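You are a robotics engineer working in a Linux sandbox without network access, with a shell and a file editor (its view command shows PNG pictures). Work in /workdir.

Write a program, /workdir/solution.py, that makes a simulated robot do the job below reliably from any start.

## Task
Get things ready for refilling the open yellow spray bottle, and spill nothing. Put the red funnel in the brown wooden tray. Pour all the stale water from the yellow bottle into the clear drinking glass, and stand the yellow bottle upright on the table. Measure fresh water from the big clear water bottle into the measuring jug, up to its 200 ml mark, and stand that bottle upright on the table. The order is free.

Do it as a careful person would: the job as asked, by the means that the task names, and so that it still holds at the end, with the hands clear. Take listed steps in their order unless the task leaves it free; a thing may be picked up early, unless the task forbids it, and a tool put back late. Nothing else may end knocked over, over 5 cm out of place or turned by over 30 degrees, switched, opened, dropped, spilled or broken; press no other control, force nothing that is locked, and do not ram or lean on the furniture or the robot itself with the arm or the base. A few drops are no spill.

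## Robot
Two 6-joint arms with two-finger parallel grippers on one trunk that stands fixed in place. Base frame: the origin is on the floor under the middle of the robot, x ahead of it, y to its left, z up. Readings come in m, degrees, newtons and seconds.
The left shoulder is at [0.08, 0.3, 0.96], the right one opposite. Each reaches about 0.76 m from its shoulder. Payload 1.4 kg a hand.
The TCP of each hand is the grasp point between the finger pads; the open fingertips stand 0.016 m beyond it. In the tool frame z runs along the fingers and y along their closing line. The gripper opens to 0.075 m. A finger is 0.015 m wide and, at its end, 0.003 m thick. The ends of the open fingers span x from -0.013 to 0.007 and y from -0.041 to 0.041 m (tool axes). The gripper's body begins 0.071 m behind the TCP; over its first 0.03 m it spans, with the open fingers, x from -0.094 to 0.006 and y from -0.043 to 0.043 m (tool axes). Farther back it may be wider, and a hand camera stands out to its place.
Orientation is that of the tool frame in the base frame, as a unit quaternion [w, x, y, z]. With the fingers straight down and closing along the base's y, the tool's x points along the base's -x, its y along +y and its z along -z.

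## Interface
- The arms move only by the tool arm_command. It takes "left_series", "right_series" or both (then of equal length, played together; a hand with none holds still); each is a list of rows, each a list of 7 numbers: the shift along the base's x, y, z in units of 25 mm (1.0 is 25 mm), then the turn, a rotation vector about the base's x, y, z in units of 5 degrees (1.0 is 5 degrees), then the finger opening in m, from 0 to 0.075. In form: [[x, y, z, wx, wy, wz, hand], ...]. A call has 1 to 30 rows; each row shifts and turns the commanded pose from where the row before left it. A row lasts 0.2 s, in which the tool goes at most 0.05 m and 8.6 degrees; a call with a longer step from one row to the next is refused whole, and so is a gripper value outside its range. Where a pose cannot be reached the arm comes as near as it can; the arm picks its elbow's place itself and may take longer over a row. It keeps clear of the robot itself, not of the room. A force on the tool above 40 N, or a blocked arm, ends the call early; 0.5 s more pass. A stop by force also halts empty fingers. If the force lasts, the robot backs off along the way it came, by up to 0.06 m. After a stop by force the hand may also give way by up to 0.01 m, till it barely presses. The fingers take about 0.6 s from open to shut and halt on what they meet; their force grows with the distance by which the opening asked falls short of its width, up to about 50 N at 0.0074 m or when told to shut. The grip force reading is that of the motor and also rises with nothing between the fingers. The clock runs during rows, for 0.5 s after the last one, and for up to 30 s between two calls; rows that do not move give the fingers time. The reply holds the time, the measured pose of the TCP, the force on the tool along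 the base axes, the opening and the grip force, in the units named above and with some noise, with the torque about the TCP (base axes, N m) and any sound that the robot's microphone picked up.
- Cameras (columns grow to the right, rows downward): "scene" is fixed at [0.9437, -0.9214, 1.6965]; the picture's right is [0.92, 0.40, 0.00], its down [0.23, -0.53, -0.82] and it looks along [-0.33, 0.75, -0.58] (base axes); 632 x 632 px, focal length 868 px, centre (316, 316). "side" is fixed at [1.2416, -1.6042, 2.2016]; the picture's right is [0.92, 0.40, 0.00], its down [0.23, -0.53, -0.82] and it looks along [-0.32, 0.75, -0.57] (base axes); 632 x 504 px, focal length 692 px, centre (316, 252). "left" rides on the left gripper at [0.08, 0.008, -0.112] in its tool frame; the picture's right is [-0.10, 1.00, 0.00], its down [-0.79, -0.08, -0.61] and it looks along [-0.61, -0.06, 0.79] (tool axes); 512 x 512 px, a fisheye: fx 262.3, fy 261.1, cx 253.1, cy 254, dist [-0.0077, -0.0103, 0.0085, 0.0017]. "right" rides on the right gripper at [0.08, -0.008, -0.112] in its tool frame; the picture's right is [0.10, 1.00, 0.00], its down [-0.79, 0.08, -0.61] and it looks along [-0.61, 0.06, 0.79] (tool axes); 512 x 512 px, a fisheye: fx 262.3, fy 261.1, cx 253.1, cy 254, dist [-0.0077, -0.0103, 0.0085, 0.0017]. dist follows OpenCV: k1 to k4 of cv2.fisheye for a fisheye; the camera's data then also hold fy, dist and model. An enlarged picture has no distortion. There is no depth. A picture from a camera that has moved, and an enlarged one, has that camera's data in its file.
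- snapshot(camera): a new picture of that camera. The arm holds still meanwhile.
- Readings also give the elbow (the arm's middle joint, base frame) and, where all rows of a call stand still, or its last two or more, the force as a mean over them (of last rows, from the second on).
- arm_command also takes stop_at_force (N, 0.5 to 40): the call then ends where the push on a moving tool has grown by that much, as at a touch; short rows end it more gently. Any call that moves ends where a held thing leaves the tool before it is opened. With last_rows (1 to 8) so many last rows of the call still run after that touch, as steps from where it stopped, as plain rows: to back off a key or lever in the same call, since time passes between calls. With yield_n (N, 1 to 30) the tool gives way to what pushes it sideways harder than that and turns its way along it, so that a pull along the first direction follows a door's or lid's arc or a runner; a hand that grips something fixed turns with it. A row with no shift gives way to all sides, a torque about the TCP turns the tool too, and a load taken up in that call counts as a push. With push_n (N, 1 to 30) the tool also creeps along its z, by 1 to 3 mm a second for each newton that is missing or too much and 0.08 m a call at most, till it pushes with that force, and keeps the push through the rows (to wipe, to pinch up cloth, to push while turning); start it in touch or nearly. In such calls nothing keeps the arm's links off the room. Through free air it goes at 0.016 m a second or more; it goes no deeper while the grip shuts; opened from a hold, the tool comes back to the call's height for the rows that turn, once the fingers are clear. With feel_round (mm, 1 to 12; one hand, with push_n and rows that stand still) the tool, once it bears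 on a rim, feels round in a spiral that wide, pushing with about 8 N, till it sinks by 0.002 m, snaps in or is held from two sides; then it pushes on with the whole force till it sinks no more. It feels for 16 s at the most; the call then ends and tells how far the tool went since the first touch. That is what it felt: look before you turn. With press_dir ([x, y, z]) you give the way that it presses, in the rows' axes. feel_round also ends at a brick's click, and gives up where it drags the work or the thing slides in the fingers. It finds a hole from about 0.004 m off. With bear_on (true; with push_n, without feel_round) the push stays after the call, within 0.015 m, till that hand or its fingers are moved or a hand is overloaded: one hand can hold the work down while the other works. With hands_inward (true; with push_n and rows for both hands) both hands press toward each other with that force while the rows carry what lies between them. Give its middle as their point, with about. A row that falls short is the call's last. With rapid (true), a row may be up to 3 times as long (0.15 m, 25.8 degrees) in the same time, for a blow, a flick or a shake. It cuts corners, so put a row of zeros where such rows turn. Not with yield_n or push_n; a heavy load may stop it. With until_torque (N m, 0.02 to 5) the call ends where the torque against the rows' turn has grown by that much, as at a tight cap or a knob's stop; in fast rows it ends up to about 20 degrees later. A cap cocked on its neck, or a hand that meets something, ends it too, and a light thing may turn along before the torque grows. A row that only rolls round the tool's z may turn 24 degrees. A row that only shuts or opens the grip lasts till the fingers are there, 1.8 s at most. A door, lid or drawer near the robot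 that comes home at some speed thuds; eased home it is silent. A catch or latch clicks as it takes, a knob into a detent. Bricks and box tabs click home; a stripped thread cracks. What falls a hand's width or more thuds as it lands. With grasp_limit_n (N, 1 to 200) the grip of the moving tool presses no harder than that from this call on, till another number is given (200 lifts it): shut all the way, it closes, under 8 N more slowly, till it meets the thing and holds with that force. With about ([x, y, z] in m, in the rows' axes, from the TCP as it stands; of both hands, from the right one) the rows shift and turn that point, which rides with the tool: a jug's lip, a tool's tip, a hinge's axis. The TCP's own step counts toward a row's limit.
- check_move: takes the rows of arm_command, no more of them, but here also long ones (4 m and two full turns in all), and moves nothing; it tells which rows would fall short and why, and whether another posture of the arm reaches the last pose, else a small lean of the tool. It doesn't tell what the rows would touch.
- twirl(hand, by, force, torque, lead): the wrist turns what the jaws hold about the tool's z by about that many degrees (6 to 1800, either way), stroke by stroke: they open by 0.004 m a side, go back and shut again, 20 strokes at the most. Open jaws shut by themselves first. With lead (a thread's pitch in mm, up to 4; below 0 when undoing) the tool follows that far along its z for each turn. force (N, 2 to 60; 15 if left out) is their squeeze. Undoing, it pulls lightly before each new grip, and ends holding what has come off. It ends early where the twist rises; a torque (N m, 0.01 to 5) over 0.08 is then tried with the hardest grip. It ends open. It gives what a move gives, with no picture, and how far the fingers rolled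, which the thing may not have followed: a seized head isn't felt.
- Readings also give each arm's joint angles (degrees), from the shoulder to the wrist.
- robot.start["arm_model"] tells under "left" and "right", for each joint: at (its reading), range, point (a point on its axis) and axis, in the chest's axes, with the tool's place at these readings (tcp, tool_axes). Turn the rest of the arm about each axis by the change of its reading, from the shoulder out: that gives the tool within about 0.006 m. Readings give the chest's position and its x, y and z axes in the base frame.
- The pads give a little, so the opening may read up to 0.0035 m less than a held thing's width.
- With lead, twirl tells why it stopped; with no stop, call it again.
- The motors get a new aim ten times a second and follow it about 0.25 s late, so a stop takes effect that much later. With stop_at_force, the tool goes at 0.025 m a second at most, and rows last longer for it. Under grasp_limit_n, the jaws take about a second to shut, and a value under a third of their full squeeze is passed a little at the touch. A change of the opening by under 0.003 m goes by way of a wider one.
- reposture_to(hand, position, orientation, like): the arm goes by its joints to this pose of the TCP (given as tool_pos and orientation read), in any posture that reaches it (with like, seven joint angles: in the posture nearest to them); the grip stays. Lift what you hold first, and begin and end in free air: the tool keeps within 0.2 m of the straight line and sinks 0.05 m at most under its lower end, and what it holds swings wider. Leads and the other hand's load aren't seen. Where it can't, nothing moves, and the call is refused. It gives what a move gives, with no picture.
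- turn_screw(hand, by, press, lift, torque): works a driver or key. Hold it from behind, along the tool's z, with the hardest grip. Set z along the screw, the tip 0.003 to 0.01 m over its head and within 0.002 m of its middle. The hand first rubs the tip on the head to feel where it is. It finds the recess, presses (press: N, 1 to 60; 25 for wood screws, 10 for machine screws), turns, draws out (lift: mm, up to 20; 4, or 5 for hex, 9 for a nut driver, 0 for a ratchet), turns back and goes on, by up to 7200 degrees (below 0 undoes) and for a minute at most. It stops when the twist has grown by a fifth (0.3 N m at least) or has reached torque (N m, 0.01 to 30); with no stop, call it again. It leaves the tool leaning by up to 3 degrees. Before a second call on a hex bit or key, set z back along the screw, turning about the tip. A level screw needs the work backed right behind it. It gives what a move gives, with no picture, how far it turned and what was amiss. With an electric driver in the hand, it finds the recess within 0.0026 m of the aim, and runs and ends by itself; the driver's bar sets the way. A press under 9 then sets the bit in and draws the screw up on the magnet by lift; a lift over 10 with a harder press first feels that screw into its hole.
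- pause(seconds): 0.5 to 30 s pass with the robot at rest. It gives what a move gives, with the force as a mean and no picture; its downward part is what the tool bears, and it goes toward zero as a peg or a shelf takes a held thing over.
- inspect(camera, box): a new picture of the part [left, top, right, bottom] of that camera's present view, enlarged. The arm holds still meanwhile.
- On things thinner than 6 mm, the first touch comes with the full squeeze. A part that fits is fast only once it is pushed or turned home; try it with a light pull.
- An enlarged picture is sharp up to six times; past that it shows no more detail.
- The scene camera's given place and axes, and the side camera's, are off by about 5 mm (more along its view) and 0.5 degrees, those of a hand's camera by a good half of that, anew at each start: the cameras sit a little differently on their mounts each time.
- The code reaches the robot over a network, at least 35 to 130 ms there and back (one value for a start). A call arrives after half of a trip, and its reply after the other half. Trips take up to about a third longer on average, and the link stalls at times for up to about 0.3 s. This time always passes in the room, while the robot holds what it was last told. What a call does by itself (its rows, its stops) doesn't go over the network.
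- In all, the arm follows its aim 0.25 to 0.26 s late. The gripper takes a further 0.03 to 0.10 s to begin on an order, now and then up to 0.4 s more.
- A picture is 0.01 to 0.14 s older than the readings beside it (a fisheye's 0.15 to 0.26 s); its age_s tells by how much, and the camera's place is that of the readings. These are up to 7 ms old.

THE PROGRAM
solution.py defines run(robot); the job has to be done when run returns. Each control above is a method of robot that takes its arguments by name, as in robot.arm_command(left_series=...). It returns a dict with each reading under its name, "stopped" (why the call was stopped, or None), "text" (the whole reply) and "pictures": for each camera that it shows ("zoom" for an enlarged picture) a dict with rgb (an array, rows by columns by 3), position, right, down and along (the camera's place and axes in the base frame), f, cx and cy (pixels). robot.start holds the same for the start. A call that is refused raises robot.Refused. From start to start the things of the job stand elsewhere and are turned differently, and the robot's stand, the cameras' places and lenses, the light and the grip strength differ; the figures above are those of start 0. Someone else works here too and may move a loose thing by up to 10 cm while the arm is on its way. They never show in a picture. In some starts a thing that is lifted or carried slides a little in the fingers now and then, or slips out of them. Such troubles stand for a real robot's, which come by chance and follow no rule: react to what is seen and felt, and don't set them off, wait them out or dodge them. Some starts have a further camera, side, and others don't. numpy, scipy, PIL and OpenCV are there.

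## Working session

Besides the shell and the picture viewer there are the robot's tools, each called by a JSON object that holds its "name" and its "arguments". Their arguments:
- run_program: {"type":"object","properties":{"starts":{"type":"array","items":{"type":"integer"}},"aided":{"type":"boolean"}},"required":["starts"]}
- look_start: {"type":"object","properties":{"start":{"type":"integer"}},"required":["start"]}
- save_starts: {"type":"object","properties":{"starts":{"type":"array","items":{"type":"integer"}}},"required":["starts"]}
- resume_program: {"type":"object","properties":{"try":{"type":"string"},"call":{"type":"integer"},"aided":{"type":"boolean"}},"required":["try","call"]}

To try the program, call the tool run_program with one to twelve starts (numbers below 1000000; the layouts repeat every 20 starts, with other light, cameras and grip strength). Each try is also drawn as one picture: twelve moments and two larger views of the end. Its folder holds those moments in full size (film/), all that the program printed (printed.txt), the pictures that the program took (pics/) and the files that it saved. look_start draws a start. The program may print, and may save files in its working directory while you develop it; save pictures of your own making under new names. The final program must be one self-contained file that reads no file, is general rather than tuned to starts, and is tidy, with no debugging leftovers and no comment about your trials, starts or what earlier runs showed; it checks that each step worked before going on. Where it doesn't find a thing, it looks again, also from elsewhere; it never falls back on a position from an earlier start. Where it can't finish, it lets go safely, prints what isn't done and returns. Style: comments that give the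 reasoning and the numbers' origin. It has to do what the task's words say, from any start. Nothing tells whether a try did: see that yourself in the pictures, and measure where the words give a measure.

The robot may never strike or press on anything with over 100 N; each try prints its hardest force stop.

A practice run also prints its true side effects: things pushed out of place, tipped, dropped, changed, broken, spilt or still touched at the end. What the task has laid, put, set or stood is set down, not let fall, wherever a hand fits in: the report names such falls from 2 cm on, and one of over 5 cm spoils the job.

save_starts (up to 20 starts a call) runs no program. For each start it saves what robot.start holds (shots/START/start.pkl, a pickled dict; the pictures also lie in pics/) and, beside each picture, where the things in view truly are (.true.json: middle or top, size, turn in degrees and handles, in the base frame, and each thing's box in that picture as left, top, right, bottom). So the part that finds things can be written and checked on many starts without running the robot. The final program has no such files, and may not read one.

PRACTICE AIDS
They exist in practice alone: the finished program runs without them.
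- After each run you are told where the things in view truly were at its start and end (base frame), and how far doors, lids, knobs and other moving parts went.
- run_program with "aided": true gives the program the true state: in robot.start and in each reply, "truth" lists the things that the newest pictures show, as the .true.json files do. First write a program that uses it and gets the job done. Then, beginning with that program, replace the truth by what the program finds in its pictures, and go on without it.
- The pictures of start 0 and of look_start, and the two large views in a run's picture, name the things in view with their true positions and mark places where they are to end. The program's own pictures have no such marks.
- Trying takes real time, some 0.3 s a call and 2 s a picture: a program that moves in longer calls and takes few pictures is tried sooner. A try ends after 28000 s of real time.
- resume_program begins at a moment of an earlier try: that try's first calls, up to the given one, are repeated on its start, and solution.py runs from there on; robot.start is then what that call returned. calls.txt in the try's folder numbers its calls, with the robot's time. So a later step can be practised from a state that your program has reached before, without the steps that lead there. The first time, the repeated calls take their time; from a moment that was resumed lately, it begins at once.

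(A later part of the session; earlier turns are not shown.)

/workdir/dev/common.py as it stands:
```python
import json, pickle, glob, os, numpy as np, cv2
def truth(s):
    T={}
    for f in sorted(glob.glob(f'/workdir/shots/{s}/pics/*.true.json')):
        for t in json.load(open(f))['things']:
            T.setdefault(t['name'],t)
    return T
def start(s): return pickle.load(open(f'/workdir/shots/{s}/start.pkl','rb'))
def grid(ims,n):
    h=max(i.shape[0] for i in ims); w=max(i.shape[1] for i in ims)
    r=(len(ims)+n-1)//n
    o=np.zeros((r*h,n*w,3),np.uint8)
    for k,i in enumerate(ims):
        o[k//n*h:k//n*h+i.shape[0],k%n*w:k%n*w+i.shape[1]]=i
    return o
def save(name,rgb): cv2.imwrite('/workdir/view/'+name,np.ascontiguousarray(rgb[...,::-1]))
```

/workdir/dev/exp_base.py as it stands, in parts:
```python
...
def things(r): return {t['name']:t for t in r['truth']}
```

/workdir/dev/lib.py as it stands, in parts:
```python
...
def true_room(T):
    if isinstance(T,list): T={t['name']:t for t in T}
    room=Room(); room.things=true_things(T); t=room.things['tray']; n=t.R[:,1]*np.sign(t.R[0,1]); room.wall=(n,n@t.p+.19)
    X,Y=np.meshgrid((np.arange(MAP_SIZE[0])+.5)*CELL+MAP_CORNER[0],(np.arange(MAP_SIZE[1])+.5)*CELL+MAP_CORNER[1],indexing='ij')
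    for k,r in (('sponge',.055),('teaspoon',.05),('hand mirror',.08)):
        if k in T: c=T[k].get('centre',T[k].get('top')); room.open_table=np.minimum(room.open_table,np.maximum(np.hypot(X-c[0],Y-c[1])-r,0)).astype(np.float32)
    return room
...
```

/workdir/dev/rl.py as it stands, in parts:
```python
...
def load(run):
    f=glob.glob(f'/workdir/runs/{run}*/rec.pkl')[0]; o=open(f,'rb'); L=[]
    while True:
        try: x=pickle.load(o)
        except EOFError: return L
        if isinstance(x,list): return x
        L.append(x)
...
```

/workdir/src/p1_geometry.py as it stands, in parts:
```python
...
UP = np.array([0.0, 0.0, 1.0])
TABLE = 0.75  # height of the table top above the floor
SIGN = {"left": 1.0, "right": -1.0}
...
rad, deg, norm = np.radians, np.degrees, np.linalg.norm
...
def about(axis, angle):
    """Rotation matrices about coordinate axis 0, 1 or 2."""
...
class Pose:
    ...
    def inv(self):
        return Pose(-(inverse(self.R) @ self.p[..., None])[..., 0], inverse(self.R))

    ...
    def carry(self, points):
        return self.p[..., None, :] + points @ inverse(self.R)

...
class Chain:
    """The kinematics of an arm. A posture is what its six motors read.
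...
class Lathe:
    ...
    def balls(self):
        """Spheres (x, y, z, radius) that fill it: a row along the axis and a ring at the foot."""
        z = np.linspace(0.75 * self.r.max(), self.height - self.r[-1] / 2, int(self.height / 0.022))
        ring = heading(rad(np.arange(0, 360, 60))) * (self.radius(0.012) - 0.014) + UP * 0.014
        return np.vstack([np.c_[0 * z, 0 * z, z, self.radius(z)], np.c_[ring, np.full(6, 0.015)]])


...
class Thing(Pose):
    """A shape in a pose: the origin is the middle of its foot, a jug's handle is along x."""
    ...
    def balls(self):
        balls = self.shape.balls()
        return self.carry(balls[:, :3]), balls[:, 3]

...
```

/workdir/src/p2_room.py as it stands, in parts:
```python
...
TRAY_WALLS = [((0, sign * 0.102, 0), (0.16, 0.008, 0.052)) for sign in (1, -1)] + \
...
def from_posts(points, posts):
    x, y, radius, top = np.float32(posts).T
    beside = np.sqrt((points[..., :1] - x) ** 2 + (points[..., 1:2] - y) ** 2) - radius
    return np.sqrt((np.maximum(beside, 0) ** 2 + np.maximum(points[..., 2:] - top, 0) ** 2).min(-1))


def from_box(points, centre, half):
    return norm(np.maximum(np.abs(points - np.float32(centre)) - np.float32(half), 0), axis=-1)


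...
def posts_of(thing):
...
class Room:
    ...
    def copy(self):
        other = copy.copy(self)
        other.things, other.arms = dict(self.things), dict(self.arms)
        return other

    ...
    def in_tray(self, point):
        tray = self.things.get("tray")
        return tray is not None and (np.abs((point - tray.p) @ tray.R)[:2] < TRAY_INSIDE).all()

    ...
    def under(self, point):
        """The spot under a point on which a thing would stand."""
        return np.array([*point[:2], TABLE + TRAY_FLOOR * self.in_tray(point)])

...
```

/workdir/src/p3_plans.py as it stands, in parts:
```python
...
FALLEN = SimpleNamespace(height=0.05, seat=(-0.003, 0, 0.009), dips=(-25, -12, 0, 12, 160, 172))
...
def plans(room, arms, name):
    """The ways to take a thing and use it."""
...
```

```bash
cd /workdir; cat src/p8_job.py; cat dev/rec.py dev/state.py dev/x8.py
```

```text
# ---------------------------------------------------------------------------
# The job.
# ---------------------------------------------------------------------------

TASKS = {
    "funnel": "putting the funnel in the tray",
    "yellow bottle": "emptying the yellow bottle into the glass and standing it up",
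    "big bottle": "measuring 200 ml into the jug and standing the big bottle up",
}
LEG = 0.22  # of a way, after which the things are looked at again
WANTED = millilitres(MARK)
# The big bottle is a third full: its water reaches the lip when it lies about level. From there each degree
# lets out 55 ml more (its 27 by 7.5 cm surface, tipped about the lip), over some seconds.
BRINK, ML_PER_DEGREE = rad(86), 55
FLOW = 10  # ml a second; the jug's level then rises by little more than a millimetre between two pictures
REACTION = 1.6  # s: a picture's age, half the time to the next one, tipping back, and the water's fall
DASH, DASH_PER_DEGREE = 15, 12  # ml: the most that a dash is to bring, and how much more a degree makes it


class Job:
    def __init__(self, robot):
        self.robot = robot
        self.arms = {side: Arm(robot, side) for side in SIGN}
        self.room = Room()
        self.eyes = Eyes(robot, self.arms, self.room)
        self.homes = {}  # where each thing was picked up
        self.wetted, self.poured = set(), set()  # the bottles whose pouring has begun, and is complete
        self.stood = set()  # the things that were last set down by a hand, not dropped
        self.amount = 0  # ml in the jug
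        self.mishaps = {side: [] for side in SIGN}  # the postures in which something went wrong

    # Getting about

    def rise(self, arm):
        """Go straight up out of the things, leaning the hand only as far as its wrist asks."""
        tool, leans = arm.tool, rad(np.arange(60))
        turns = turn(np.cross(heading(arm.posture[0]), UP) * leans[:, None]) @ tool.R
        path = []
        for z in np.arange(tool.p[2] + 0.02, 1.16, 0.02):
            options = arm.solve(Pose(np.tile([*tool.p[:2], z], (len(leans), 1)), turns))
            path.append(options[np.argmax(options[:, 3] < rad(82))])
        if path:
            arm.play(np.array(path))

    def way(self, arm, goal):
        self.room.arms = {side: each.balls() for side, each in self.arms.items()}
        pour = POURS.get(arm.load and arm.load.name)
        most_tilt = max(pour.tilts[0], arm.held.tilt()) + rad(4) if pour else np.pi
        return route(self.room, arm, arm.posture, goal, max(arm.width, arm.opening), arm.load, most_tilt)

    def go(self, arm, *goals):
        """Travel to the first of these postures to which a way is free; returns its number.

        The things are looked at after each leg, and the hand's true pose is found before the last one.
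        """
        for number, goal in enumerate(goals):
            path = self.way(arm, goal)
            if path is not None:
                break
        else:
            raise Trouble(f"no free way for the {arm.side} arm")
        stops = [q for a, b in zip(path, path[1:]) for q in np.linspace(a, b, int(travel(a, b) / LEG) + 2)[1:]]
        before = ([path[0]] + stops)[-2]
        tight = self.room.gap(arm, goal, arm.width, arm.load) < 0.05
        if tight and travel(before, goal) > 0.1:
            stops.insert(-1, goal + (before - goal) * 0.06 / travel(before, goal))
        arm.trim = arm.trim / 2
        for q in stops[:-1]:
            arm.step(q, pace=1 if arm.load is None else 0.7)
            unsure = arm.blur(goal) > 0.006 or tight and q is stops[-2]
            self.eyes.review(*([arm.side] if unsure else []))
        arm.step(goal, pace=0.7)
        return number

    def dread(self, arm, path):
        """What speaks against a path: that it comes near postures in which something went wrong before."""
        return sum(0.3 * np.exp(-travel(path, q).min() / 0.05) for q in self.mishaps[arm.side])

    def choose(self, arm, ways, begin, haste=0.15):
        """Go to the best of these ways that can be reached, at its posture number begin; returns it."""
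        ways = sorted(ways, key=lambda way: self.dread(arm, way.q) + haste * travel(arm.posture, way.q[begin]) - way.value)
        return ways[self.go(arm, *(way.q[begin] for way in ways[:4]))]

    def park(self, arm):
        if travel(arm.posture, PARK[arm.side]) > 0.08:
            self.go(arm, PARK[arm.side])

    def persist(self, action, *args):
        """Do something, and plan it anew whenever a thing turns out to have been moved."""
        for _ in range(5):
            try:
                return action(*args)
            except Moved as news:
                print(f"Planning anew: {news}.")
                self.find_missing()
        raise Trouble("the things do not stay in place")

    def find_missing(self):
        """Look for things that are not where they were, also with a free hand from other places."""
        lookouts = [(arm, PARK[side] + rad(change) * [SIGN[side], 1, 1, 1, SIGN[side], SIGN[side]])
                    for change in ([0] * 6, [-40, 10, -10, 5, 0, -45], [25, 15, -20, 5, -5, -45])
                    for side, arm in self.arms.items() if arm.load is None]
        for arm, posture in lookouts:
            if not self.room.missing:
                return
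            for q in (self.way(arm, posture) or [])[1:]:
                arm.glide(q, pace=0.7, rest=1)
            self.eyes.seek(self.eyes.look_round())

    # Taking and putting down

    def take(self, name):
        """Pick a thing up in a way that suits its use; returns the arm."""
        if self.room.missing & {name, POURS[name].into if name in POURS else "tray"}:
            raise Trouble("not all that it takes was found")
        ways = sorted(plans(self.room, self.arms, name), key=lambda plan: self.dread(plan.arm, plan.q) - plan.value)
        if not ways:
            raise Trouble(f"neither arm can take and use the {name}")
        ways = [plan for plan in ways if plan.arm is ways[0].arm][:4]
        arm, grip = ways[0].arm, GRIPS[name]
        self.park(self.arms[OTHER[arm.side]])
        arm.opening = grip.opening
        plan = ways[self.go(arm, *(plan.q[3] for plan in ways))]
        thing = self.room.things[name]
        goal = plan.pose @ plan.load.inv()
        way = way_in(name, goal) * grip.standoff
        try:
            for share in (1, 0.5, 0):
                self.sight(arm, thing)
                if share < 1:
                    arm.settle(arm.reach(goal.shifted(-way * (share + 0.5))), 0.003)
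                arm.slide(goal.shifted(-way * share))
            self.sight(arm, thing)
            arm.settle(arm.reach(goal), 0.002)
            arm.grip(0)
            if abs(arm.width - grip.width) > 0.009:
                raise Trouble(f"the fingers did not close on the {name}")
        except Trouble:
            arm.grip(grip.opening)
            arm.slide(goal.shifted(-way))
            raise
        arm.load, self.homes[name] = thing.at(arm.tool.inv() @ plan.pose), plan.pose
        arm.weight = grip.weight - (POURS[name].water if name in self.poured else 0)
        arm.firm = arm.width - grip.play
        del self.room.things[name]
        self.stood.discard(name)
        try:
            arm.step(arm.reach(goal.shifted(UP * 0.02)), 0.3)
            arm.step(plan.q[-1])
        except Slid:
            self.persist(self.inspect_load, arm)
            self.release(arm, plan.pose)
            raise
        return arm

    def sight(self, arm, thing):
        """Find the hand's true pose, and make sure that the thing before it has stayed in place."""
        if not confirmed([self.eyes.look(arm.side)], thing):
            self.eyes.review()
        if arm.blur(arm.posture) > 0.005:
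            raise Trouble(f"the {arm.side} hand's camera does not tell where it is")

    def inspect_load(self, arm):
        """Look over the things, the hand and what it holds with every camera; returns the views."""
        views = self.eyes.review(*self.eyes.fixed, *SIGN)
        self.eyes.locate_load(arm, views + self.eyes.close_ups(views, arm.held))
        return views

    def put(self, arm):
        """Set the held thing down where it belongs, or else on the table; if it slides, wherever is nearest."""
        name, room = arm.load.name, self.room
        self.park(self.arms[OTHER[arm.side]])
        room.arms = {side: each.balls() for side, each in self.arms.items()}
        ways = tray_places(room, arm, arm.load) if name == "funnel" and "tray" not in room.missing else []
        if not ways or not arm.firm:
            ways += table_places(room, arm, arm.load, self.homes[name])
        place = self.choose(arm, ways, -1, haste=0.15 if arm.firm else 2).pose
        arm.firm = None  # from here on, down is the nearest way
        self.inspect_load(arm)
        self.release(arm, place)

    def release(self, arm, place):
        """Lower the load onto a place under it, open the fingers and draw them back the way they came."""
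        name, grip = arm.load.name, GRIPS[arm.load.name]
        goal = place @ arm.load.inv()
        arm.slide(goal.shifted(UP * 0.02))
        arm.lower(goal)
        arm.weight, arm.trim = 0, np.zeros(6)
        arm.glide(arm.posture, 0.3, rest=1)  # hand the weight over, or the arm would spring up as it lets go
        thing, arm.load = arm.held, None
        self.room.things[name] = thing = thing.at(Pose(self.room.under(thing.p)))
        self.stood.add(name)
        arm.grip(grip.opening)
        goal = goal.shifted((thing.p - place.p) * [1, 1, 0])
        self.eyes.look(arm.side)
        arm.settle(arm.reach(goal), 0.003)
        arm.slide(goal.shifted(-way_in(name, goal) * grip.standoff))
        views = [self.eyes.look(camera) for camera in [arm.side, *self.eyes.fixed]]
        fit([(view, thing) for view in views], {thing: standing_slack(thing, 0.01)}, 0.012)

    # Pouring

    def pour(self, arm):
        """Bring the bottle over its vessel with the other hand watching, pour, and tip it back."""
        name, watcher = arm.load.name, self.arms[OTHER[arm.side]]
        pour = POURS[name]
        vessel = self.room.things[pour.into]
        self.park(watcher)
        self.room.arms = {watcher.side: watcher.balls()}
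        way = self.choose(arm, pours(self.room, arm, arm.load), 0)

        def lean(tilt):
            return arm.reach(pour_path(arm.load, vessel, *way.style, np.array([tilt])))[0]

        self.inspect_load(arm)
        pouring = [body(arm, q, arm.width, arm.load) for q in way.q]
        self.go(watcher, *watch_posts(self.room, watcher, vessel, pouring)[:4])
        try:
            for tilt in np.linspace(pour.tilts[0], BRINK - rad(3), 4):
                arm.step(lean(tilt), 0.4)
            views = [view for view in self.inspect_load(arm) if view.name != arm.side]
            if not confirmed(views + self.eyes.close_ups(views, vessel), vessel) and belief(views, vessel)[0] < LIKELY:
                raise Trouble(f"the {vessel.name} can't be seen under the bottle")
            arm.settle(lean(BRINK - rad(2)), 0.003)
            gauge = Gauge(self.eyes, views, vessel, pouring[-2], name not in self.wetted)
            self.wetted.add(name)
            (self.empty if name == "yellow bottle" else self.measure)(arm, lean, gauge)
            self.poured.add(name)
            arm.weight -= pour.water
        finally:
            for tilt in pour.tilts[::-1]:
                if arm.load is not None and tilt < arm.held.tilt() - rad(3):
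                    arm.glide(lean(tilt), 0.7)

    def empty(self, arm, lean, gauge):
        """Tip the bottle slowly till its shoulder slopes down, and wait till the glass fills no more."""
        most = POURS[arm.load.name].tilts[-1]
        for tilt in np.linspace(rad(91), most, 10):
            arm.step(lean(tilt), 0.2)
        level = None
        for _ in range(4):
            self.robot.pause(seconds=2)
            before, level = level, gauge.read(2)
            if None not in (before, level) and abs(level - before) < 0.001 and arm.held.tilt() > most - rad(6):
                return
        raise Trouble("the water was not seen to come to rest in the glass")

    def measure(self, arm, lean, gauge):
        """Pour most of the water in a stream and the rest in dashes. Waves blur the level, so it is read at rest."""
        tilt, aim = self.stream(arm, lean, gauge) - rad(1.5), None
        for _ in range(25):
            arm.glide(lean(tilt - rad(6)))
            self.robot.pause(seconds=3)
            level = gauge.read()
            if level is None:
                raise Trouble("no water is seen in the jug")
            gained, self.amount = millilitres(level) - self.amount, millilitres(level)
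            if self.amount > WANTED - 4:
                return
            aim, first = min(WANTED - self.amount, DASH), aim is None
            if not first:
                tilt += rad(np.clip((aim - gained) / DASH_PER_DEGREE + gained / ML_PER_DEGREE, -1, 0.8))
            arm.glide(lean(min(tilt, POURS[arm.load.name].tilts[-1])))
        raise Trouble("the water in the jug stays under the mark")

    def stream(self, arm, lean, gauge):
        """Tip the bottle bit by bit till a thin stream runs, and keep it up till near the mark; returns the tilt."""
        tilt, readings, misses = BRINK, [], 0
        while tilt < POURS[arm.load.name].tilts[-1] and misses < 3:
            arm.glide(lean(tilt), 0.5)
            if not readings:
                self.robot.pause(seconds=1)  # the first 70 ml don't show, so they get time to run
            level = gauge.read(2)
            if level is None:
                misses += bool(readings)
                tilt += rad(0.4) * (not readings)
                continue
            readings, misses = readings[-3:] + [(arm.time, millilitres(level))], 0
            times, amounts = np.array(readings).T
            flow, amount = np.polyfit(times - arm.time, amounts, 1) if len(readings) > 2 else (0, amounts[-1])
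            if amount + flow * REACTION > WANTED - 3 * DASH:  # the soft wrist may add a gush at any time
                break
            tilt += rad(0.3) * (flow < FLOW)
        return tilt

    # The whole

    def prepare(self):
        for arm in self.arms.values():
            self.rise(arm)
        for side, arm in self.arms.items():
            arm.glide(PARK[side], rest=2)
        views = self.eyes.survey()
        self.eyes.seek(views)
        self.find_missing()
        if "tray" in self.room.things:
            self.eyes.map_table(views)

    def done(self, name):
        thing = self.room.things.get(name)
        if name not in self.stood or name in self.room.missing or thing.fallen:
            return False
        return name in self.poured if name in POURS else self.room.in_tray(thing.p)

    def holding(self):
        return [arm for arm in self.arms.values() if arm.load is not None]

    def do(self, name):
        for arm in self.holding():
            self.persist(self.put, arm)
< truncated lines 313-469 >
...5672469, -0.030354187296326184, -0.007031683507854626], 'doubt': [[5.594521735674082e-05, 4.997306456423301e-06, 3.6670078778214817e-06, -1.2808800512839598e-06, -7.445969416971239e-06, 8.880236473132254e-06, -2.023755570383907e-06, -1.504364228153591e-06, 1.5489693850642167e-06, -5.97049729579492e-06, 3.785409326088108e-06, -4.570403193513486e-05], [4.997306456423301e-06, 5.558649121886745e-05, 5.135756919908359e-06, -1.1342511544411174e-05, 1.2483150433583515e-05, 2.7488667006832286e-05, -3.855503556697771e-06, -4.670723008101141e-06, 7.240775103116402e-06, -8.337585852721036e-06, -3.204392605250857e-05, 1.1419567176807765e-05], [3.6670078778214817e-06, 5.135756919908359e-06, 4.102232581557332e-05, -1.3251714793432318e-05, 2.462803531208233e-06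, 1.844320190590901e-05, 1.938904630107536e-06, -7.5277148749005065e-06, 3.08713419002143e-06, -1.1619665299809655e-05, -1.8694897248397312e-05, 1.2453754237210435e-05], [-1.2808800512839598e-06, -1.1342511544411174e-05, -1.3251714793432318e-05, 2.9935880183819693e-05, -1.6665378940615398e-06, 8.488086542228087e-07, 1.8771475783289336e-06, 6.613718494245945e-07, -6.6104275324960155e-06, -2.06155216279097e-06, -2.8227804711076463e-06, -7.466954757697621e-07], [-7.445969416971239e-06, 1.2483150433583515e-05, 2.462803531208233e-06, -1.6665378940615398e-06, 2.8595521762619028e-05, 5.676207921416569e-06, 8.848853540267017e-07, 6.945271218092498e-07, 5.957349169940664e-07, 1.2666079353471221e-05, -2.233850671261853e-05, 8.739430409568726e-06], [8.880236473132254e-06, 2.7488667006832286e-05, 1.844320190590901e-05, 8.488086542228087e-07, 5.676207921416569e-06, 4.236336080345701e-05, -2.3967384914841867e-06, -7.903112058364358e-06, 5.399296424374587e-06, -5.23447551213789e-06, -2.2182288461237005e-05, 1.841590847213331e-05], [-2.023755570383907e-06, -3.855503556697771e-06, 1.938904630107536e-06, 1.8771475783289336e-06, 8.848853540267017e-07, -2.3967384914841867e-06, 1.3596047238005314e-06, 1.5915478460031145e-07, -1.1247476983543912e-06, -5.145688634836337e-07, -1.4545238093604264e-06, -5.257842517616169e-07], [-1.504364228153591e-06, -4.670723008101141e-06, -7.5277148749005065e-06, 6.613718494245945e-07, 6.945271218092498e-07, -7.903112058364358e-06, 1.5915478460031145e-07, 2.552501378924875e-06, -9.294618021186934e-07, 3.886514181888965e-06, 5.2367445421170635e-06, -4.3777931190071184e-06], [1.5489693850642167e-06, 7.240775103116402e-06, 3.08713419002143e-06, -6.6104275324960155e-06, 5.957349169940664e-07, 5.399296424374587e-06, -1.1247476983543912e-06, -9.294618021186934e-07,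 2.752780881971231e-06, 9.337045455399175e-07, -1.0694155934225326e-06, 2.377763651596146e-06], [-5.97049729579492e-06, -8.337585852721036e-06, -1.1619665299809655e-05, -2.06155216279097e-06, 1.2666079353471221e-05, -5.23447551213789e-06, -5.145688634836337e-07, 3.886514181888965e-06, 9.337045455399175e-07, 2.0872187947949656e-05, 6.762986935431882e-06, 2.1033838362085172e-07], [3.785409326088108e-06, -3.204392605250857e-05, -1.8694897248397312e-05, -2.8227804711076463e-06, -2.233850671261853e-05, -2.2182288461237005e-05, -1.4545238093604264e-06, 5.2367445421170635e-06, -1.0694155934225326e-06, 6.762986935431882e-06, 4.695231212850969e-05, -1.583886283541099e-05], [-4.570403193513486e-05, 1.1419567176807765e-05, 1.2453754237210435e-05, -7.466954757697621e-07, 8.739430409568726e-06, 1.841590847213331e-05, -5.257842517616169e-07, -4.3777931190071184e-06, 2.377763651596146e-06, 2.1033838362085172e-07, -1.583886283541099e-05, 5.7857881324561655e-05]], 'trim': [0.0006767757457296782, -0.0031157564631835687, -0.0025386841657054904, 0.0029607866615886155, -0.002086253507017816, 0.0013789930270141245], 'weight': 0.2, 'told': [-0.7164628511699308, 0.31364849404823614, 1.969349930838298, 1.0446178202194611, 0.715493544029675, 1.805834915810454], 'width': 0.0139, 'opening': 0, 'mount': [[0.07776312393161308, 0.006931192092852992, -0.11287922329603077], [[-0.09644395754865913, -0.7860082571148795, -0.6106468560465882], [0.9953380222260216, -0.07561478435793292, -0.05987174540377353], [0.0008857559164332404, -0.613574302048035, 0.789636493142714]]], 'load': ['funnel', [0.0389692727878983, 0.0009129789621454276, 0.038779758750977944], [[-0.7410438027481038, -0.011294761682574476, -0.6713616840177611], [-0.005478684447594771, 0.9999269379168199, -0.010775103016547813], [0.6714343351552363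, -0.004306644497445984, -0.7410515409793161]]]}, 'right': {'read': [-0.2007128639793479, -0.6265732014659643, 1.7069320084504542, 1.1780972450961724, -0.08203047484373349, -0.778416846389471], 'errors': [-0.0014028692247189207, -0.0013755701428059027, 0.0009266158292068607, 0.06501462532043559, 0.05260880177339999, -0.025482873394541805, 0.012844526371220825, 0.004913804444959983, -0.007192575187226931, 0.009937963805210207, -0.00948160131252677, 0.005187491310490821], 'doubt': [[6.376416521744648e-05, 4.5411890447296667e-07, -1.1235975887331691e-07, -1.7140798215227097e-06, 5.098095194373929e-05, 3.738906498329471e-05, -1.0415873737983863e-06, -3.965171957138646e-06, -1.1401902720718635e-07, 7.2328068077943215e-06, -1.2276933462225862e-06, -9.338228504242041e-07], [4.5411890447296667e-07, 0.00013741807214821006, -2.0252635227972472e-06, -2.802085322599572e-05, 3.6425578766734257e-06, -1.2946948898505072e-05, -1.0111306103503232e-05, 6.629150078935575e-06, -1.06667535505988e-06, -9.895834816084888e-06, -0.00010661255001028863, -7.02681310007906e-06], [-1.1235975887331691e-07, -2.0252635227972472e-06, 4.596502318957662e-05, -4.0877097272047346e-05, -2.6876912894609458e-06, -9.51069758646844e-07, -5.653810881400697e-06, 1.0773666675332574e-06, 8.051410593259968e-06, -1.380477140557107e-06, -2.8169261066041354e-06, -2.414027776648194e-06], [-1.7140798215227097e-06, -2.802085322599572e-05, -4.0877097272047346e-05, 0.00011139860562173998, 6.479864308574124e-06, 1.6927823323803962e-05, 3.254083463650571e-05, -1.0410007435384533e-05, -1.1915077402920736e-05, -1.411643464579577e-05, -4.082671085541841e-05, 1.6846273195517675e-05], [5.098095194373929e-05, 3.6425578766734257e-06, -2.6876912894609458e-06, 6.479864308574124e-06, 0.00012927949833873266, 6.416228465410526e-05, 1.7131269909273512e-06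, -1.9710773382470696e-06, -5.27844100284174e-07, 3.8356290327914294e-05, -1.7759889489613262e-05, 8.658805925741659e-05], [3.738906498329471e-05, -1.2946948898505072e-05, -9.51069758646844e-07, 1.6927823323803962e-05, 6.416228465410526e-05, 0.0001870972066528407, -1.6114602720073125e-06, -4.931621533901756e-05, -2.8125300950600963e-06, -9.171193570445564e-05, 9.125860946645076e-06, 0.00013558398641020557], [-1.0415873737983863e-06, -1.0111306103503232e-05, -5.653810881400697e-06, 3.254083463650571e-05, 1.7131269909273512e-06, -1.6114602720073125e-06, 1.1466412605267115e-05, -1.0782885621409786e-06, -2.7339213392323807e-06, -3.7320455136116444e-07, -1.6746033035438502e-05, 1.1601594678072232e-06], [-3.965171957138646e-06, 6.629150078935575e-06, 1.0773666675332574e-06, -1.0410007435384533e-05, -1.9710773382470696e-06, -4.931621533901756e-05, -1.0782885621409786e-06, 1.61308360794816e-05, 1.1501976820814734e-06, 3.399077946724492e-05, -2.3242037950184874e-06, -3.1167614124112324e-05], [-1.1401902720718635e-07, -1.06667535505988e-06, 8.051410593259968e-06, -1.1915077402920736e-05, -5.27844100284174e-07, -2.8125300950600963e-06, -2.7339213392323807e-06, 1.1501976820814734e-06, 2.9962383520040666e-06, 1.1651704052123613e-06, 5.717503623009967e-06, -2.0609303018556656e-06], [7.2328068077943215e-06, -9.895834816084888e-06, -1.380477140557107e-06, -1.411643464579577e-05, 3.8356290327914294e-05, -9.171193570445564e-05, -3.7320455136116444e-07, 3.399077946724492e-05, 1.1651704052123613e-06, 9.921229347456897e-05, 8.783141775216137e-06, -4.1163075734656284e-05], [-1.2276933462225862e-06, -0.00010661255001028863, -2.8169261066041354e-06, -4.082671085541841e-05, -1.7759889489613262e-05, 9.125860946645076e-06, -1.6746033035438502e-05, -2.3242037950184874e-06, 5.717503623009967e-06, 8.783141775216137e-06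, 0.00015301688436421954, -4.452010529506965e-06], [-9.338228504242041e-07, -7.02681310007906e-06, -2.414027776648194e-06, 1.6846273195517675e-05, 8.658805925741659e-05, 0.00013558398641020557, 1.1601594678072232e-06, -3.1167614124112324e-05, -2.0609303018556656e-06, -4.1163075734656284e-05, -4.452010529506965e-06, 0.00015672299506788503]], 'trim': [0.0, 0.0, 0.0, 0.0, 0.0, 0.0], 'weight': 0, 'told': [-0.20943951023931956, -0.6283185307179586, 1.710422666954443, 1.1693705988362009, -0.08726646259971647, -0.7853981633974483], 'width': 0.0751, 'opening': 0.075, 'mount': [[0.08009975807079282, -0.008760972543446889, -0.110760393855474], [[0.09726057438231389, -0.786316804686261, -0.6101198762036939], [0.9952583246682364, 0.07752994346455168, 0.05873648819055332], [0.001117071796183967, -0.6129396304158936, 0.7901289525237197]]], 'load': None}}, 'things': {'yellow bottle': [[0.49337345872472316, 0.28850995114705835, 0.75], [[1.0, 0.0, 1.4328581772378015e-17], [0.0, 1.0, 0.0], [-1.4328581772378015e-17, 0.0, 1.0]]], 'big bottle': [[0.3183212095489445, -0.13230941257324316, 0.75], [[1.0, 0.0, 0.0], [0.0, 1.0, 2.3016404974188884e-19], [0.0, -2.3016404974188884e-19, 1.0]]], 'jug': [[0.4238378284261716, -0.055366621936899986, 0.75], [[-0.33818662869080035, 0.941079063721402, 0.0], [-0.9410790637214022, -0.33818662869080024, 0.0], [0.0, 0.0, 0.9999999999999999]]], 'glass': [[0.2821147972768151, 0.20299045371582108, 0.75], [[1.0, 0.0, 0.0], [0.0, 1.0, 0.0], [0.0, 0.0, 1.0]]], 'tray': [[0.6808059341965851, 0.037207154612640736, 0.75], [[0.0006342206998232559, -0.9999997988820317, 0.0], [0.9999997988820318, 0.0006342206998232556, 0.0], [0.0, 0.0, 1.0]]]}, 'fixed': {'scene': [[0.7265243416455206, -0.4699014512990865, 1.6963824813905009], [[0.8021797335590882, 0.4325361829563924, -0.41160676075665337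], [0.5970482520248319, -0.5884764585004671, 0.545186979434433], [-0.006407793782829733, -0.6830870429339603, -0.7303088606573076]]]}, 'homes': {'funnel': [[0.23116417485063087, 0.043941798202960056, 0.75], [[-0.793353340291235, 0.6087614290087209, 0.0], [-0.6087614290087209, -0.793353340291235, 0.0], [0.0, 0.0, 1.0]]]}, 'wetted': [], 'poured': [], 'missing': []}
START0={'stopped': None, 'time': 0.0, 'left_tool_pos': [0.3969, 0.2995, 0.8856], 'left_orientation': [0.0, 0.005, 1.0, 0.004], 'left_ft_force': [0.5, 0.2, -0.8], 'left_wrist_torque': [0.01, 0.04, -0.03], 'left_gripper_width': 0.0751, 'left_gripper_force': 0.0, 'left_joint angles': [0.3, 26.7, 0.0, 93.2, 60.1, 90.4, -0.3], 'left_elbow': [0.1989, 0.299, 1.196], 'right_tool_pos': [0.3991, -0.2968, 0.8844], 'right_orientation': [0.003, -0.005, 1.0, 0.004], 'right_ft_force': [-0.9, -0.5, -0.8], 'right_wrist_torque': [-0.02, 0.0, 0.01], 'right_gripper_width': 0.0751, 'right_gripper_force': 0.0, 'right_joint angles': [0.4, 26.8, 0.0, 93.2, 59.6, 89.6, -0.2], 'right_elbow': [0.1989, -0.2989, 1.196], 'chest position': [0.0, -0.0001, 0.9599], 'chest axes': [[1.0, 0.0, 0.0], [0.0, 1.0, 0.0], [0.0, 0.0, 1.0]], 'pictures': {'scene': {'position': [0.7286, -0.469, 1.6976], 'right': [0.8077, 0.5897, 0.0], 'down': [0.4319, -0.5915, -0.6809], 'along': [-0.4015, 0.5499, -0.7324], 'f': 793.2, 'cx': 316.0, 'cy': 316.0, 'age_s': 0.075}, 'right': {'position': [0.3177, -0.3062, 0.9961], 'right': [-0.1078, 0.9942, 0.0051], 'down': [0.7811, 0.0815, 0.6192], 'along': [0.615, 0.0708, -0.7853], 'f': 262.3, 'cx': 253.1, 'cy': 254.0, 'fy': 261.1, 'dist': [-0.0077, -0.0103, 0.0085, 0.0017], 'model': 'fisheye', 'age_s': 0.183}, 'left': {'position': [0.3163, 0.3068, 0.9963], 'right': [0.1066, 0.9943, 0.0057], 'down': [0.7853, -0.0878, 0.6128], 'along':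 [0.6098, -0.0609, -0.7902], 'f': 262.3, 'cx': 253.1, 'cy': 254.0, 'fy': 261.1, 'dist': [-0.0077, -0.0103, 0.0085, 0.0017], 'model': 'fisheye', 'age_s': 0.203}, 'side': {'position': [0.6262, -1.04, 2.2678], 'right': [0.9639, 0.2664, 0.0], 'down': [0.1961, -0.7095, -0.6769], 'along': [-0.1803, 0.6524, -0.7361], 'f': 692.4, 'cx': 316.0, 'cy': 252.0, 'age_s': 0.083}}, 'arm_model': {'left': {'at': [0.31, 26.68, 0.0, 93.19, 60.12, 90.38, -0.26], 'range': [[-148.0, 173.0], [-88.0, 118.0], [0.0, 0.0], [2.0, 175.0], [-88.0, 88.0], [2.0, 178.0], [-118.0, 118.0]], 'point': [[0.06, 0.3, -0.0409], [0.08, 0.2999, 0.0], [0.08, 0.2999, 0.0], [0.1985, 0.2992, 0.2359], [0.4409, 0.2979, 0.1659], [0.4804, 0.2978, 0.092], [0.4409, 0.2982, 0.0566]], 'axis': [[0.0, 0.0, -1.0], [0.0054, 1.0, 0.0], [0.0, 0.0, 0.0], [0.0054, 1.0, 0.0], [0.0054, 1.0, 0.0], [1.0, -0.0054, 0.0003], [-0.0003, -0.0066, 1.0]], 'slides': [False, False, False, False, False, False, False], 'tcp': [0.3969, 0.2995, -0.0744], 'tool_axes': [[-1.0, 0.0099, -0.0002], [0.0099, 0.9999, 0.0066], [0.0003, 0.0066, -1.0]]}, 'right': {'at': [0.36, 26.82, 0.0, 93.2, 59.57, 89.59, -0.21], 'range': [[-148.0, 173.0], [-88.0, 118.0], [0.0, 0.0], [2.0, 175.0], [-88.0, 88.0], [2.0, 178.0], [-118.0, 118.0]], 'point': [[0.06, -0.3, -0.0409], [0.08, -0.2998, 0.0], [0.08, -0.2998, 0.0], [0.1991, -0.2991, 0.2356], [0.4413, -0.2976, 0.165], [0.4813, -0.2973, 0.0913], [0.442, -0.2973, 0.0557]], 'axis': [[0.0, 0.0, 1.0], [-0.0064, 1.0, 0.0], [0.0, 0.0, 0.0], [-0.0064, 1.0, 0.0], [-0.0064, 1.0, 0.0], [-1.0, -0.0064, -0.0072], [0.0072, 0.0073, -0.9999]], 'slides': [False, False, False, False, False, False, False], 'tcp': [0.399, -0.2968, -0.0756], 'tool_axes': [[-0.9999, -0.01, -0.0073], [-0.0101, 0.9999, 0.0072], [0.0072, 0.0073, -0.9999]]}}}

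def restore(R):
    now=R.start; R.start=dict(START0); j=R.job=Job(R); A=np.array
    for h,a in j.arms.items():
        s=STATE['arms'][h]; a.note(now); a.doubt=A(s['doubt']); a.errors,a.trim,a.told=A(s['errors']),A(s['trim']),A(s['told']); a.mount=Pose(*s['mount'])
        if s['load']: a.load=Thing(*s['load']); a.opening=0; a.firm=s.get('firm',a.width-GRIPS[a.load.name].play); a.weight=s.get('weight',GRIPS[a.load.name].weight)
    j.room.things={n:Thing(n,*v) for n,v in STATE['things'].items()}
    j.eyes.fixed={n:Pose(*v) for n,v in STATE['fixed'].items()}
    tray=j.room.things['tray']; back=tray.R[:,1]*np.sign(tray.R[0,1]); j.room.wall=back,back@tray.p+.19
    j.homes={n:Pose(*v) for n,v in STATE['homes'].items()}; j.wetted,j.poured,j.room.missing=(set(STATE[k]) for k in ('wetted','poured','missing'))
    j.stood=set(STATE.get('stood',[]))
    return j

def exp(R):
    j=restore(R); a=j.holding()[0]; del TASKS['yellow bottle'],TASKS['big bottle']; a.firm=None
    az,sp,x,y,z=combinations(AZIMUTHS[::2],AZIMUTHS[::2],(.28,.33,.38,.43),(.06,.1),(.055,.075))
    P=Pose(np.c_[x,y,TABLE+z],about(2,az)@about(1,rad(95))@about(2,sp)); q=a.solve(P@a.load.inv())
    g=j.room.gap(a,q,.05,a.load,landing=True); k=np.flatnonzero((g>.012)&(leeway(q)>.05)); k=k[np.argsort(z[k]*20+travel(q[k],a.posture))]
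    R.log('lay',len(k),x[k[0]],y[k[0]],z[k[0]]); j.go(a,*q[k[:4]]); t=a.held; a.load=None; a.weight=0; j.lose(a,t); j.attempt(j.clear_hands)
    R.log('truth',R.truth['funnel'], j.room.things['funnel'].p*1000, j.room.things['funnel'].R[:,2]*100)
    j.work()
```

```bash
cd /workdir; sed -n 305,384p src/p8_job.py; cat dev/rec.py | cut -c1-260; ls dev runs | head -120 | tr '\n' ' '
```

```text
        return name in self.poured if name in POURS else self.room.in_tray(thing.p)

    def holding(self):
        return [arm for arm in self.arms.values() if arm.load is not None]

    def do(self, name):
        for arm in self.holding():
            self.persist(self.put, arm)
        arm = self.persist(self.take, name)
        self.persist(self.inspect_load, arm)
        if name in POURS and name not in self.poured:
            self.persist(self.pour, arm)
        self.persist(self.put, arm)

    def clear_hands(self):
        """Set down whatever is held, park both arms, and look how things stand."""
        for arm in self.holding():
            self.persist(self.put, arm)
        for arm in self.arms.values():
            self.persist(self.park, arm)
        self.find_missing()
        self.persist(self.eyes.review)

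    def lose(self, arm, thing):
        """After a drop: the thing is somewhere below, perhaps between the fingers, so these back off."""
        grip, tool = GRIPS[thing.name], arm.tool
        back = arm.solve(tool.shifted(-way_in(thing.name, tool) * grip.standoff))
        free = self.room.gap(arm, back, grip.opening) > 0.01
        self.room.things[thing.name] = thing.at(Pose(self.room.under(thing.p)))
        self.room.missing.add(thing.name)
        self.room.dropped.add(thing.name)
        arm.trim = np.zeros(6)
        arm.grip(grip.opening)
        if free:
            arm.slide(arm.forward(back))

    def give_up(self, arm):
        """The last resort: stand the load right where it hangs, if the table is free there."""
        held = arm.held
        place = Pose(self.room.under(held.p), about(2, np.arctan2(held.R[1, 0], held.R[0, 0])))
        if not np.isfinite(landings(self.room, arm, arm.load, place.p[None], place.R[None])[0]).any():
            raise Trouble(f"there is no place for the {held.name}, so it is safest in the hand")
        self.release(arm, place)

    def attempt(self, action, *args):
        """Do something, and tell whether it worked."""
        try:
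            action(*args)
            return True
        except Dropped as trouble:
            print(f"Trouble: {trouble}.")
            self.attempt(self.lose, trouble.arm, trouble.thing)
        except Slid as trouble:
            print(f"Trouble: {trouble}.")
        except Exception as trouble:  # whatever it was, the hands still have to be cleared
            print(f"Trouble: {trouble}.")
            for side, arm in self.arms.items():
                self.mishaps[side].append(arm.posture)
        return False

    def work(self):
        """Go through what is left to do, several times if need be, and report."""
        for _ in range(5):
            for name in TASKS:
                if not self.done(name) and not self.attempt(self.do, name):
                    self.attempt(self.clear_hands)
            self.attempt(self.clear_hands)
            if all(map(self.done, TASKS)):
                break
        for arm in self.holding():
            self.attempt(self.give_up, arm)
        for name, task in TASKS.items():
            print(f"{'Done' if self.done(name) else 'Not done'}: {task}.")
        print(f"The jug holds about {self.amount:.0f} ml.")


def run(robot):
    job = Job(robot)
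    job.attempt(job.prepare)
    job.work()


# ---- development harness: records every call ----
import pickle, time as _time, traceback as _tb
np.set_printoptions(precision=1, suppress=True, linewidth=250)
class Rec:
    def __init__(s, robot):
        s.robot, s.start, s.Refused, s.n, s.tag, s.t, s.job = robot, robot.start, robot.Refused, -1, '', 0, None
        if 'exp' not in globals() and int(robot.start['pictures']['scene']['rgb'].sum()) % 2: s.start = dict(s.start, pictures={k: p for k, p in s.start['pictures'].items() if k != 'side'})
        s.truth, s.f, s.logf = {}, open('rec.pkl', 'wb'), open('log.txt', 'w')
        s.keep('start', {}, robot.start)
    def log(s, *a): print(s.n, '%.0fs' % s.t, *a, file=s.logf, flush=True)
    def keep(s, name, kw, r):
        r2 = dict(r); r2['pictures'] = {k: dict(p, rgb=cv2.imencode('.png', p['rgb'], [cv2.IMWRITE_PNG_COMPRESSION, 1])[1]) for k, p in r.get('pictures', {}).items()}
        s.n += 1; s.t = r.get('time', s.t); s.last = r
        pickle.dump(dict(name=name, kw=kw, reply=r2, tag=s.tag, state=s.job and s.state()), s.f); s.f.flush()
        s.truth.update({t['name']: t for t in r.get('truth', [])})
        if r.get('stopped'): s.log('STOPPED', r['stopped'])
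        for k in r:
            if 'sound' in k or 'heard' in k: s.log('SOUND', k, r[k])
    def state(s):
        j = s.job
        return dict(arms={h: dict(read=a.posture, errors=a.errors, doubt=a.doubt, trim=a.trim, weight=a.weight, firm=a.firm, told=a.told, width=a.width, opening=a.opening, mount=(a.mount.p, a.mount.R), load=a.load and (a.load.name, a.load.p, a.load.R)) for h, 
                    things={n: (t.p, t.R) for n, t in j.room.things.items() if t is not None}, fixed={n: (c.p, c.R) for n, c in j.eyes.fixed.items()},
                    homes={n: (t.p, t.R) for n, t in j.homes.items()}, wetted=sorted(j.wetted), poured=sorted(j.poured), missing=sorted(j.room.missing), stood=sorted(j.stood))
    def __getattr__(s, name):
        def call(**kw):
            r = getattr(s.robot, name)(**kw); s.keep(name, kw, r); return r
        return call
TRUE = {'funnel': 'funnel', 'yellow bottle': 'yellow spray bottle', 'glass': 'tumbler', 'jug': 'measuring jug', 'big bottle': 'big water bottle', 'tray': 'tray'}
def true_pose(R, name):
    t = R.truth.get(TRUE[name])
    if t is None: return None
    c = np.array(t.get('centre', t.get('top'))); M = about(2, rad(t['yaw']))
    return Pose(np.array([c[0], c[1], t.get('foot_top_z', [.75])[0]]) - M[:, 0] * {'jug': .0135, 'funnel': .0055}.get(name, 0), M)
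def instrument(R):
    def wrap(cls, name, before=None, after=None):
        f = getattr(cls, name)
        def g(self, *a, **k):
            b = before(self, *a) if before else None
            try: r = f(self, *a, **k)
            except Exception as e:
                if not hasattr(e, 'seen'): e.seen = 1; R.log('!!', name, e, '' if isinstance(e, Trouble) else _tb.format_exc())
                raise
            if after: after(self, r, b, *a)
            return r
        setattr(cls, name, g)
    def stage(name):
        def b(self, *a):
            x = a[0] if a else ''; R.tag = name + ' ' + (x if isinstance(x, str) else (x.side[0] + ' ' + (x.load.name[:3] if x.load else ''))); R.log('==', R.tag, 'wall %.0f' % (_time.time() - T0))
        return b
    def errs(self, *a): R.log('   err', {n[:3]: ((t.p - true_pose(R, n).p) * 1000).round(0).astype(int).tolist() for n, t in self.room.things.items() if true_pose(R, n)}, self.room.missing or '')
    init = Job.__init__
    def init2(self, robot): init(self, robot); R.job = self
    Job.__init__ = init2
    wrap(Job, 'prepare', stage('prepare'), errs); wrap(Job, 'put', stage('put'), errs)
    wrap(Job, 'take', stage('take'), lambda s, arm, b, n: R.log('   taken', arm.side, arm.width, R.last[arm.side + '_gripper_force'], 'tilt %.1f' % deg(arm.held.tilt())))
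    for n in ('pour', 'clear_hands', 'empty', 'stream'): wrap(Job, n, stage(n))
    wrap(Job, 'measure', None, lambda s, *a: R.log('   amount %.0f' % s.amount))
    wrap(Job, 'way', None, lambda s, p, b, arm, goal: R.log('   way', arm.side[0], p and len(p), 'goal', deg(goal).round().astype(int), 'gap %.0f' % (1000 * s.room.gap(arm, goal, arm.width, arm.load))))
    def hand(s, r, b, arm, view):
        d = b[0].inv() @ arm.tool
        if True:
            R.log('     hand', arm.side[0], 'ok' if arm.errors is not b[1] else 'NO', 'blur %.0f>%.0f' % (b[2] * 1000, arm.blur(arm.posture) * 1000), deg(arm.errors[3:6]), 'd %.1f %.1f' % (norm(d.p) * 1000, deg(norm(rotvec(d.R)))), ' '.join('%s%.2f/%.1f' % (t.
    wrap(Eyes, 'locate_hand', lambda s, arm, v: (arm.tool, arm.errors, arm.blur(arm.posture)), hand)
    wrap(Eyes, 'locate_load', lambda s, arm, v: arm.held, lambda s, r, b, arm, v: R.log('     load %.2f' % r, 'd', (arm.held.p + arm.held.R[:, 2] * GRIPS[b.name].height - b.p - b.R[:, 2] * GRIPS[b.name].height) * 1000, 'tilt %.1f > %.1f' % (deg(b.tilt()), deg(
    wrap(Eyes, 'search', None, lambda s, r, b, views, name, c, h: R.log('     search', name[:3], len(views), 'old %.2f/%.1f' % belief(views, s.room.things[name]) if name in s.room.things else '', 'new %.2f' % r[1], r[0] and ((r[0].p - c) * 1000).round()))
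    def lag(s, r, b, *a):
        d = deg(norm(Chain(s.side).forward(s.posture).step_to(Chain(s.side).forward(s.told))[3:]))
        if s.load is not None and abs(s.width - b) > .001: R.log('     WIDTH', b, s.width)
    wrap(Arm, 'by_joints', None, lambda s, r, b, *a: r or R.log('   REFUSED')); wrap(Arm, 'arrive', lambda s, *a: s.width, lag); wrap(Arm, 'regain', lambda s, *a: R.log('   regain')); wrap(Job, 'do'); wrap(Job, 'clear_hands')
    wrap(Eyes, 'review'); wrap(Arm, 'reach')
    wrap(Arm, 'lower', None, lambda s, r, b, goal: R.log('     lowered: foot %.1f' % ((s.held.p[2] - TABLE) * 1000), 'tilt %.1f' % deg(s.held.tilt())))
    wrap(Gauge, '__init__', None, lambda s, *a: R.log('   gauge', [v.name for v in s.views]))
    def rd(s, r, b, *a):
        arm = next((x for x in R.job.arms.values() if x.load), None)
        R.log('     level', r and '%.1f mm %.0f ml' % (r * 1000, millilitres(r)), 'tilt %.1f' % deg(arm.held.tilt()) if arm else '')
    wrap(Gauge, 'read', None, rd)
_run, T0 = run, _time.time()
def run(robot):
    R = Rec(robot); instrument(R)
    try: (exp if 'exp' in globals() else _run)(R)
    except Exception: _tb.print_exc()
    R.log('end', 'wall %.0f' % (_time.time() - T0), 'cpu %.0f' % _time.process_time())
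dev: NOTES.md body.py build.sh common.py e1.py e2.py e3.py e4.py e5.py e6.py e7.py ed.py ek1.py ek2.py exp_base.py f1.py f2.py f3.py fake.py fake2.py fl1.py fl2.py fl3.py groups.pkl j1.py kin.py lag.pkl lg1.py lg2.py lg3.py lg4.py lg5.py lib.py lv.sh lv1.py lv2.py lv3.py mkstate.py mv1.py om1.py om2.py om3.py om4.py om5.py om6.py ov1.py ov2.py pk.py pk2.py plan0.py plot.py r0.py rec.py rl.py sheet.py sight_005.pkl sight_010_start0.pkl sight_010_start1.pkl sight_010_start2.pkl sl1.py state.py sv1.py t1.py t2.py t3.py t4.py t5.py t6.py td1.py tp1.py tp2.py v6.py v7.py v8.py vis0.py vis1.py x1.py x2.py x3.py x4.py x5.py x6.py x7.py x8.py  runs: 002_start1 003_start1 004_start19 005_start5 006_start5 007_start5 008_start5 009_start5 010_start0 010_start1 010_start2 011_start0 011_start3 011_start4 011_start6 011_start7 011_start8 012_start7 013_start7 014_start13 014_start17 014_start7 014_start9 015_start17 016_start10 016_start11 016_start12 016_start17 016_start4 016_start7 017_start17 018_start25 018_start34 
```

```bash
cd /workdir/dev; cat fl2.py; cat lib.py | head -40; cat ed.py
```

```text
from lib import *
import time
rng=np.random.default_rng(1); ok=0;n=0
for s in range(0,20):
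    room=true_room(truth(s)); arms={h:Chain(h) for h in SIGN}; f=room.things['funnel']; tray=room.things['tray']; out=[]
    for rep in range(3):
        while True:
            p=f.p+(tray.p-f.p)*rng.uniform(0,1.1)+np.r_[rng.normal(size=2)*.04,0]
            g=Thing('funnel',room.under(p)+UP*.0353,about(2,rng.uniform(0,7))@about(1,rad(118)))
            c,r=g.balls(); o=[t for k,t in room.things.items() if k not in('funnel','tray')]
            ins=(c-tray.p)@tray.R
            if min((from_posts(c,posts_of(t))-r).min() for t in o)>0 and (np.min([from_box(ins,*w) for w in TRAY_WALLS],0)-r).min()>0: break
        r2=room.copy(); r2.things['funnel']=g; t=time.time(); P=plans(r2,arms,'funnel'); n+=1; ok+=bool(P)
        b=max(P,key=lambda p:p.value) if P else None
        out.append(('T' if room.in_tray(p) else 't')+(' %s %.1f dip %.0f'%(b.arm.side[0],b.value,deg(np.arctan2(-b.load.R[2,2],-b.load.R[0,2]))) if P else ' -')+' (%.0fs)'%(time.time()-t))
    t=time.time(); P=plans(room,arms,'funnel'); print(s,out,'up %.2f %.1fs'%(max(p.value for p in P),time.time()-t))
print(ok,n)
# loads the parts of the program into one namespace
import glob as _g
for _f in sorted(_g.glob('/workdir/src/p[0-9]_*.py')): exec(compile(open(_f).read(),_f,'exec'))
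from common import *
np.set_printoptions(precision=3,suppress=True,linewidth=200)
NAMES={'funnel':'funnel','yellow bottle':'yellow spray bottle','glass':'tumbler','jug':'measuring jug','big bottle':'big water bottle','tray':'tray'}
def true_things(T):
    if isinstance(T,list): T={t['name']:t for t in T}
    o={}
    for k,n in NAMES.items():
        if n in T:
            t=T[n]; c=np.array(t.get('centre',t.get('top'))); R=about(2,np.radians(t['yaw']))
            z=t.get('foot_top_z',[.75])[0]
            o[k]=Thing(k,np.array([c[0],c[1],z])-R[:,0]*{'jug':.0135,'funnel':.0055}.get(k,0),R)
    return o
def true_room(T):
    if isinstance(T,list): T={t['name']:t for t in T}
    room=Room(); room.things=true_things(T); t=room.things['tray']; n=t.R[:,1]*np.sign(t.R[0,1]); room.wall=(n,n@t.p+.19)
    X,Y=np.meshgrid((np.arange(MAP_SIZE[0])+.5)*CELL+MAP_CORNER[0],(np.arange(MAP_SIZE[1])+.5)*CELL+MAP_CORNER[1],indexing='ij')
    for k,r in (('sponge',.055),('teaspoon',.05),('hand mirror',.08)):
        if k in T: c=T[k].get('centre',T[k].get('top')); room.open_table=np.minimum(room.open_table,np.maximum(np.hypot(X-c[0],Y-c[1])-r,0)).astype(np.float32)
    return room
def read_joints(r,side):
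    a=np.radians(r[side+'_joint angles']); s=-SIGN[side]
    return np.array([s*a[0],a[1],a[3],a[4],s*(a[5]-np.pi/2),s*a[6]])
def screens_for(r,own=None):
    C=[];R=[]
    for h in SIGN:
        c,rr=body(Chain(h),read_joints(r,h),r[h+'_gripper_width'])
        if h==own: k=np.r_[12:24,28:len(rr)]; c,rr=c[k],rr[k]
        C.append(c);R.append(rr)
    return np.vstack(C),np.concatenate(R)
def overlay(v,things,im=None,pr=None,r=1):
    im=v.lens['rgb'].copy() if im is None else im; pr=pr or v.project
    for t in things:
        P,N,K=t.contour(v.camera.p); k=v.sees(P)
        for u,kk in zip(pr(P[k]),K[k]):
            if np.abs(u).max()<5000: cv2.circle(im,tuple(u.round().astype(int)),r,(255,0,255) if kk else (0,255,0),-1)
    return im
def crop(v,P,half,size=500):
def sub(path, pairs):
    s=open('/workdir/'+path).read()
    for a,b in pairs:
        assert s.count(a)==1,(path,a,s.count(a))
        s=s.replace(a,b)
    open('/workdir/'+path,'w').write(s)
def between(path,a,b,new):
    s=open('/workdir/'+path).read(); assert s.count(a)==1,(path,a,s.count(a)); i=s.index(a); j=s.index(b,i) if b else len(s); open('/workdir/'+path,'w').write(s[:i]+new+s[j:])
```

```bash
cd /workdir/dev; export OMP_NUM_THREADS=1; cat > fl4.py <<'E'
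from lib import *
import sys,time
rng=np.random.default_rng(1); cases=[]
for s in range(0,20):
    room=true_room(truth(s)); f=room.things['funnel']; tray=room.things['tray']
    for rep in range(3):
        while True:
            p=f.p+(tray.p-f.p)*rng.uniform(0,1.1)+np.r_[rng.normal(size=2)*.04,0]
            g=Thing('funnel',room.under(p)+UP*.0353,about(2,rng.uniform(0,7))@about(1,rad(118)))
            c,r=g.balls(); o=[t for k,t in room.things.items() if k not in('funnel','tray')]
            ins=(c-tray.p)@tray.R
            if min((from_posts(c,posts_of(t))-r).min() for t in o)>0 and (np.min([from_box(ins,*w) for w in TRAY_WALLS],0)-r).min()>0: break
        if not room.in_tray(p) and rep<2: r2=room.copy(); r2.things['funnel']=g; cases.append(r2)
arms={h:Chain(h) for h in SIGN}
C=np.array([(x,y,.016) for x in(-.013,.007) for y in(-.028,.028)])
FALLEN.height=float(sys.argv[1]); FALLEN.seat=(-.003,0,float(sys.argv[2]))
out=[]
for r in cases:
    P=plans(r,arms,'funnel'); low=np.array([((p.pose@p.load.inv()).carry(C)[:,2].min()-TABLE)*1000 for p in P])
    out.append(low.max() if P else -99)
out=np.array(out); print(sys.argv[1:],len(out),[(t,(out>t).sum()) for t in(-50,0,2,3,4)])
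E
(time python fl4.py .05 .009) 2>&1 | head -3 & python fl4.py .047 .012; wait
```

```text
['.05', '.009'] 24 [(-50, np.int64(16)), (0, np.int64(12)), (2, np.int64(8)), (3, np.int64(5)), (4, np.int64(5))]

real	0m40.739s
['.047', '.012'] 24 [(-50, np.int64(17)), (0, np.int64(13)), (2, np.int64(13)), (3, np.int64(12)), (4, np.int64(11))]
```

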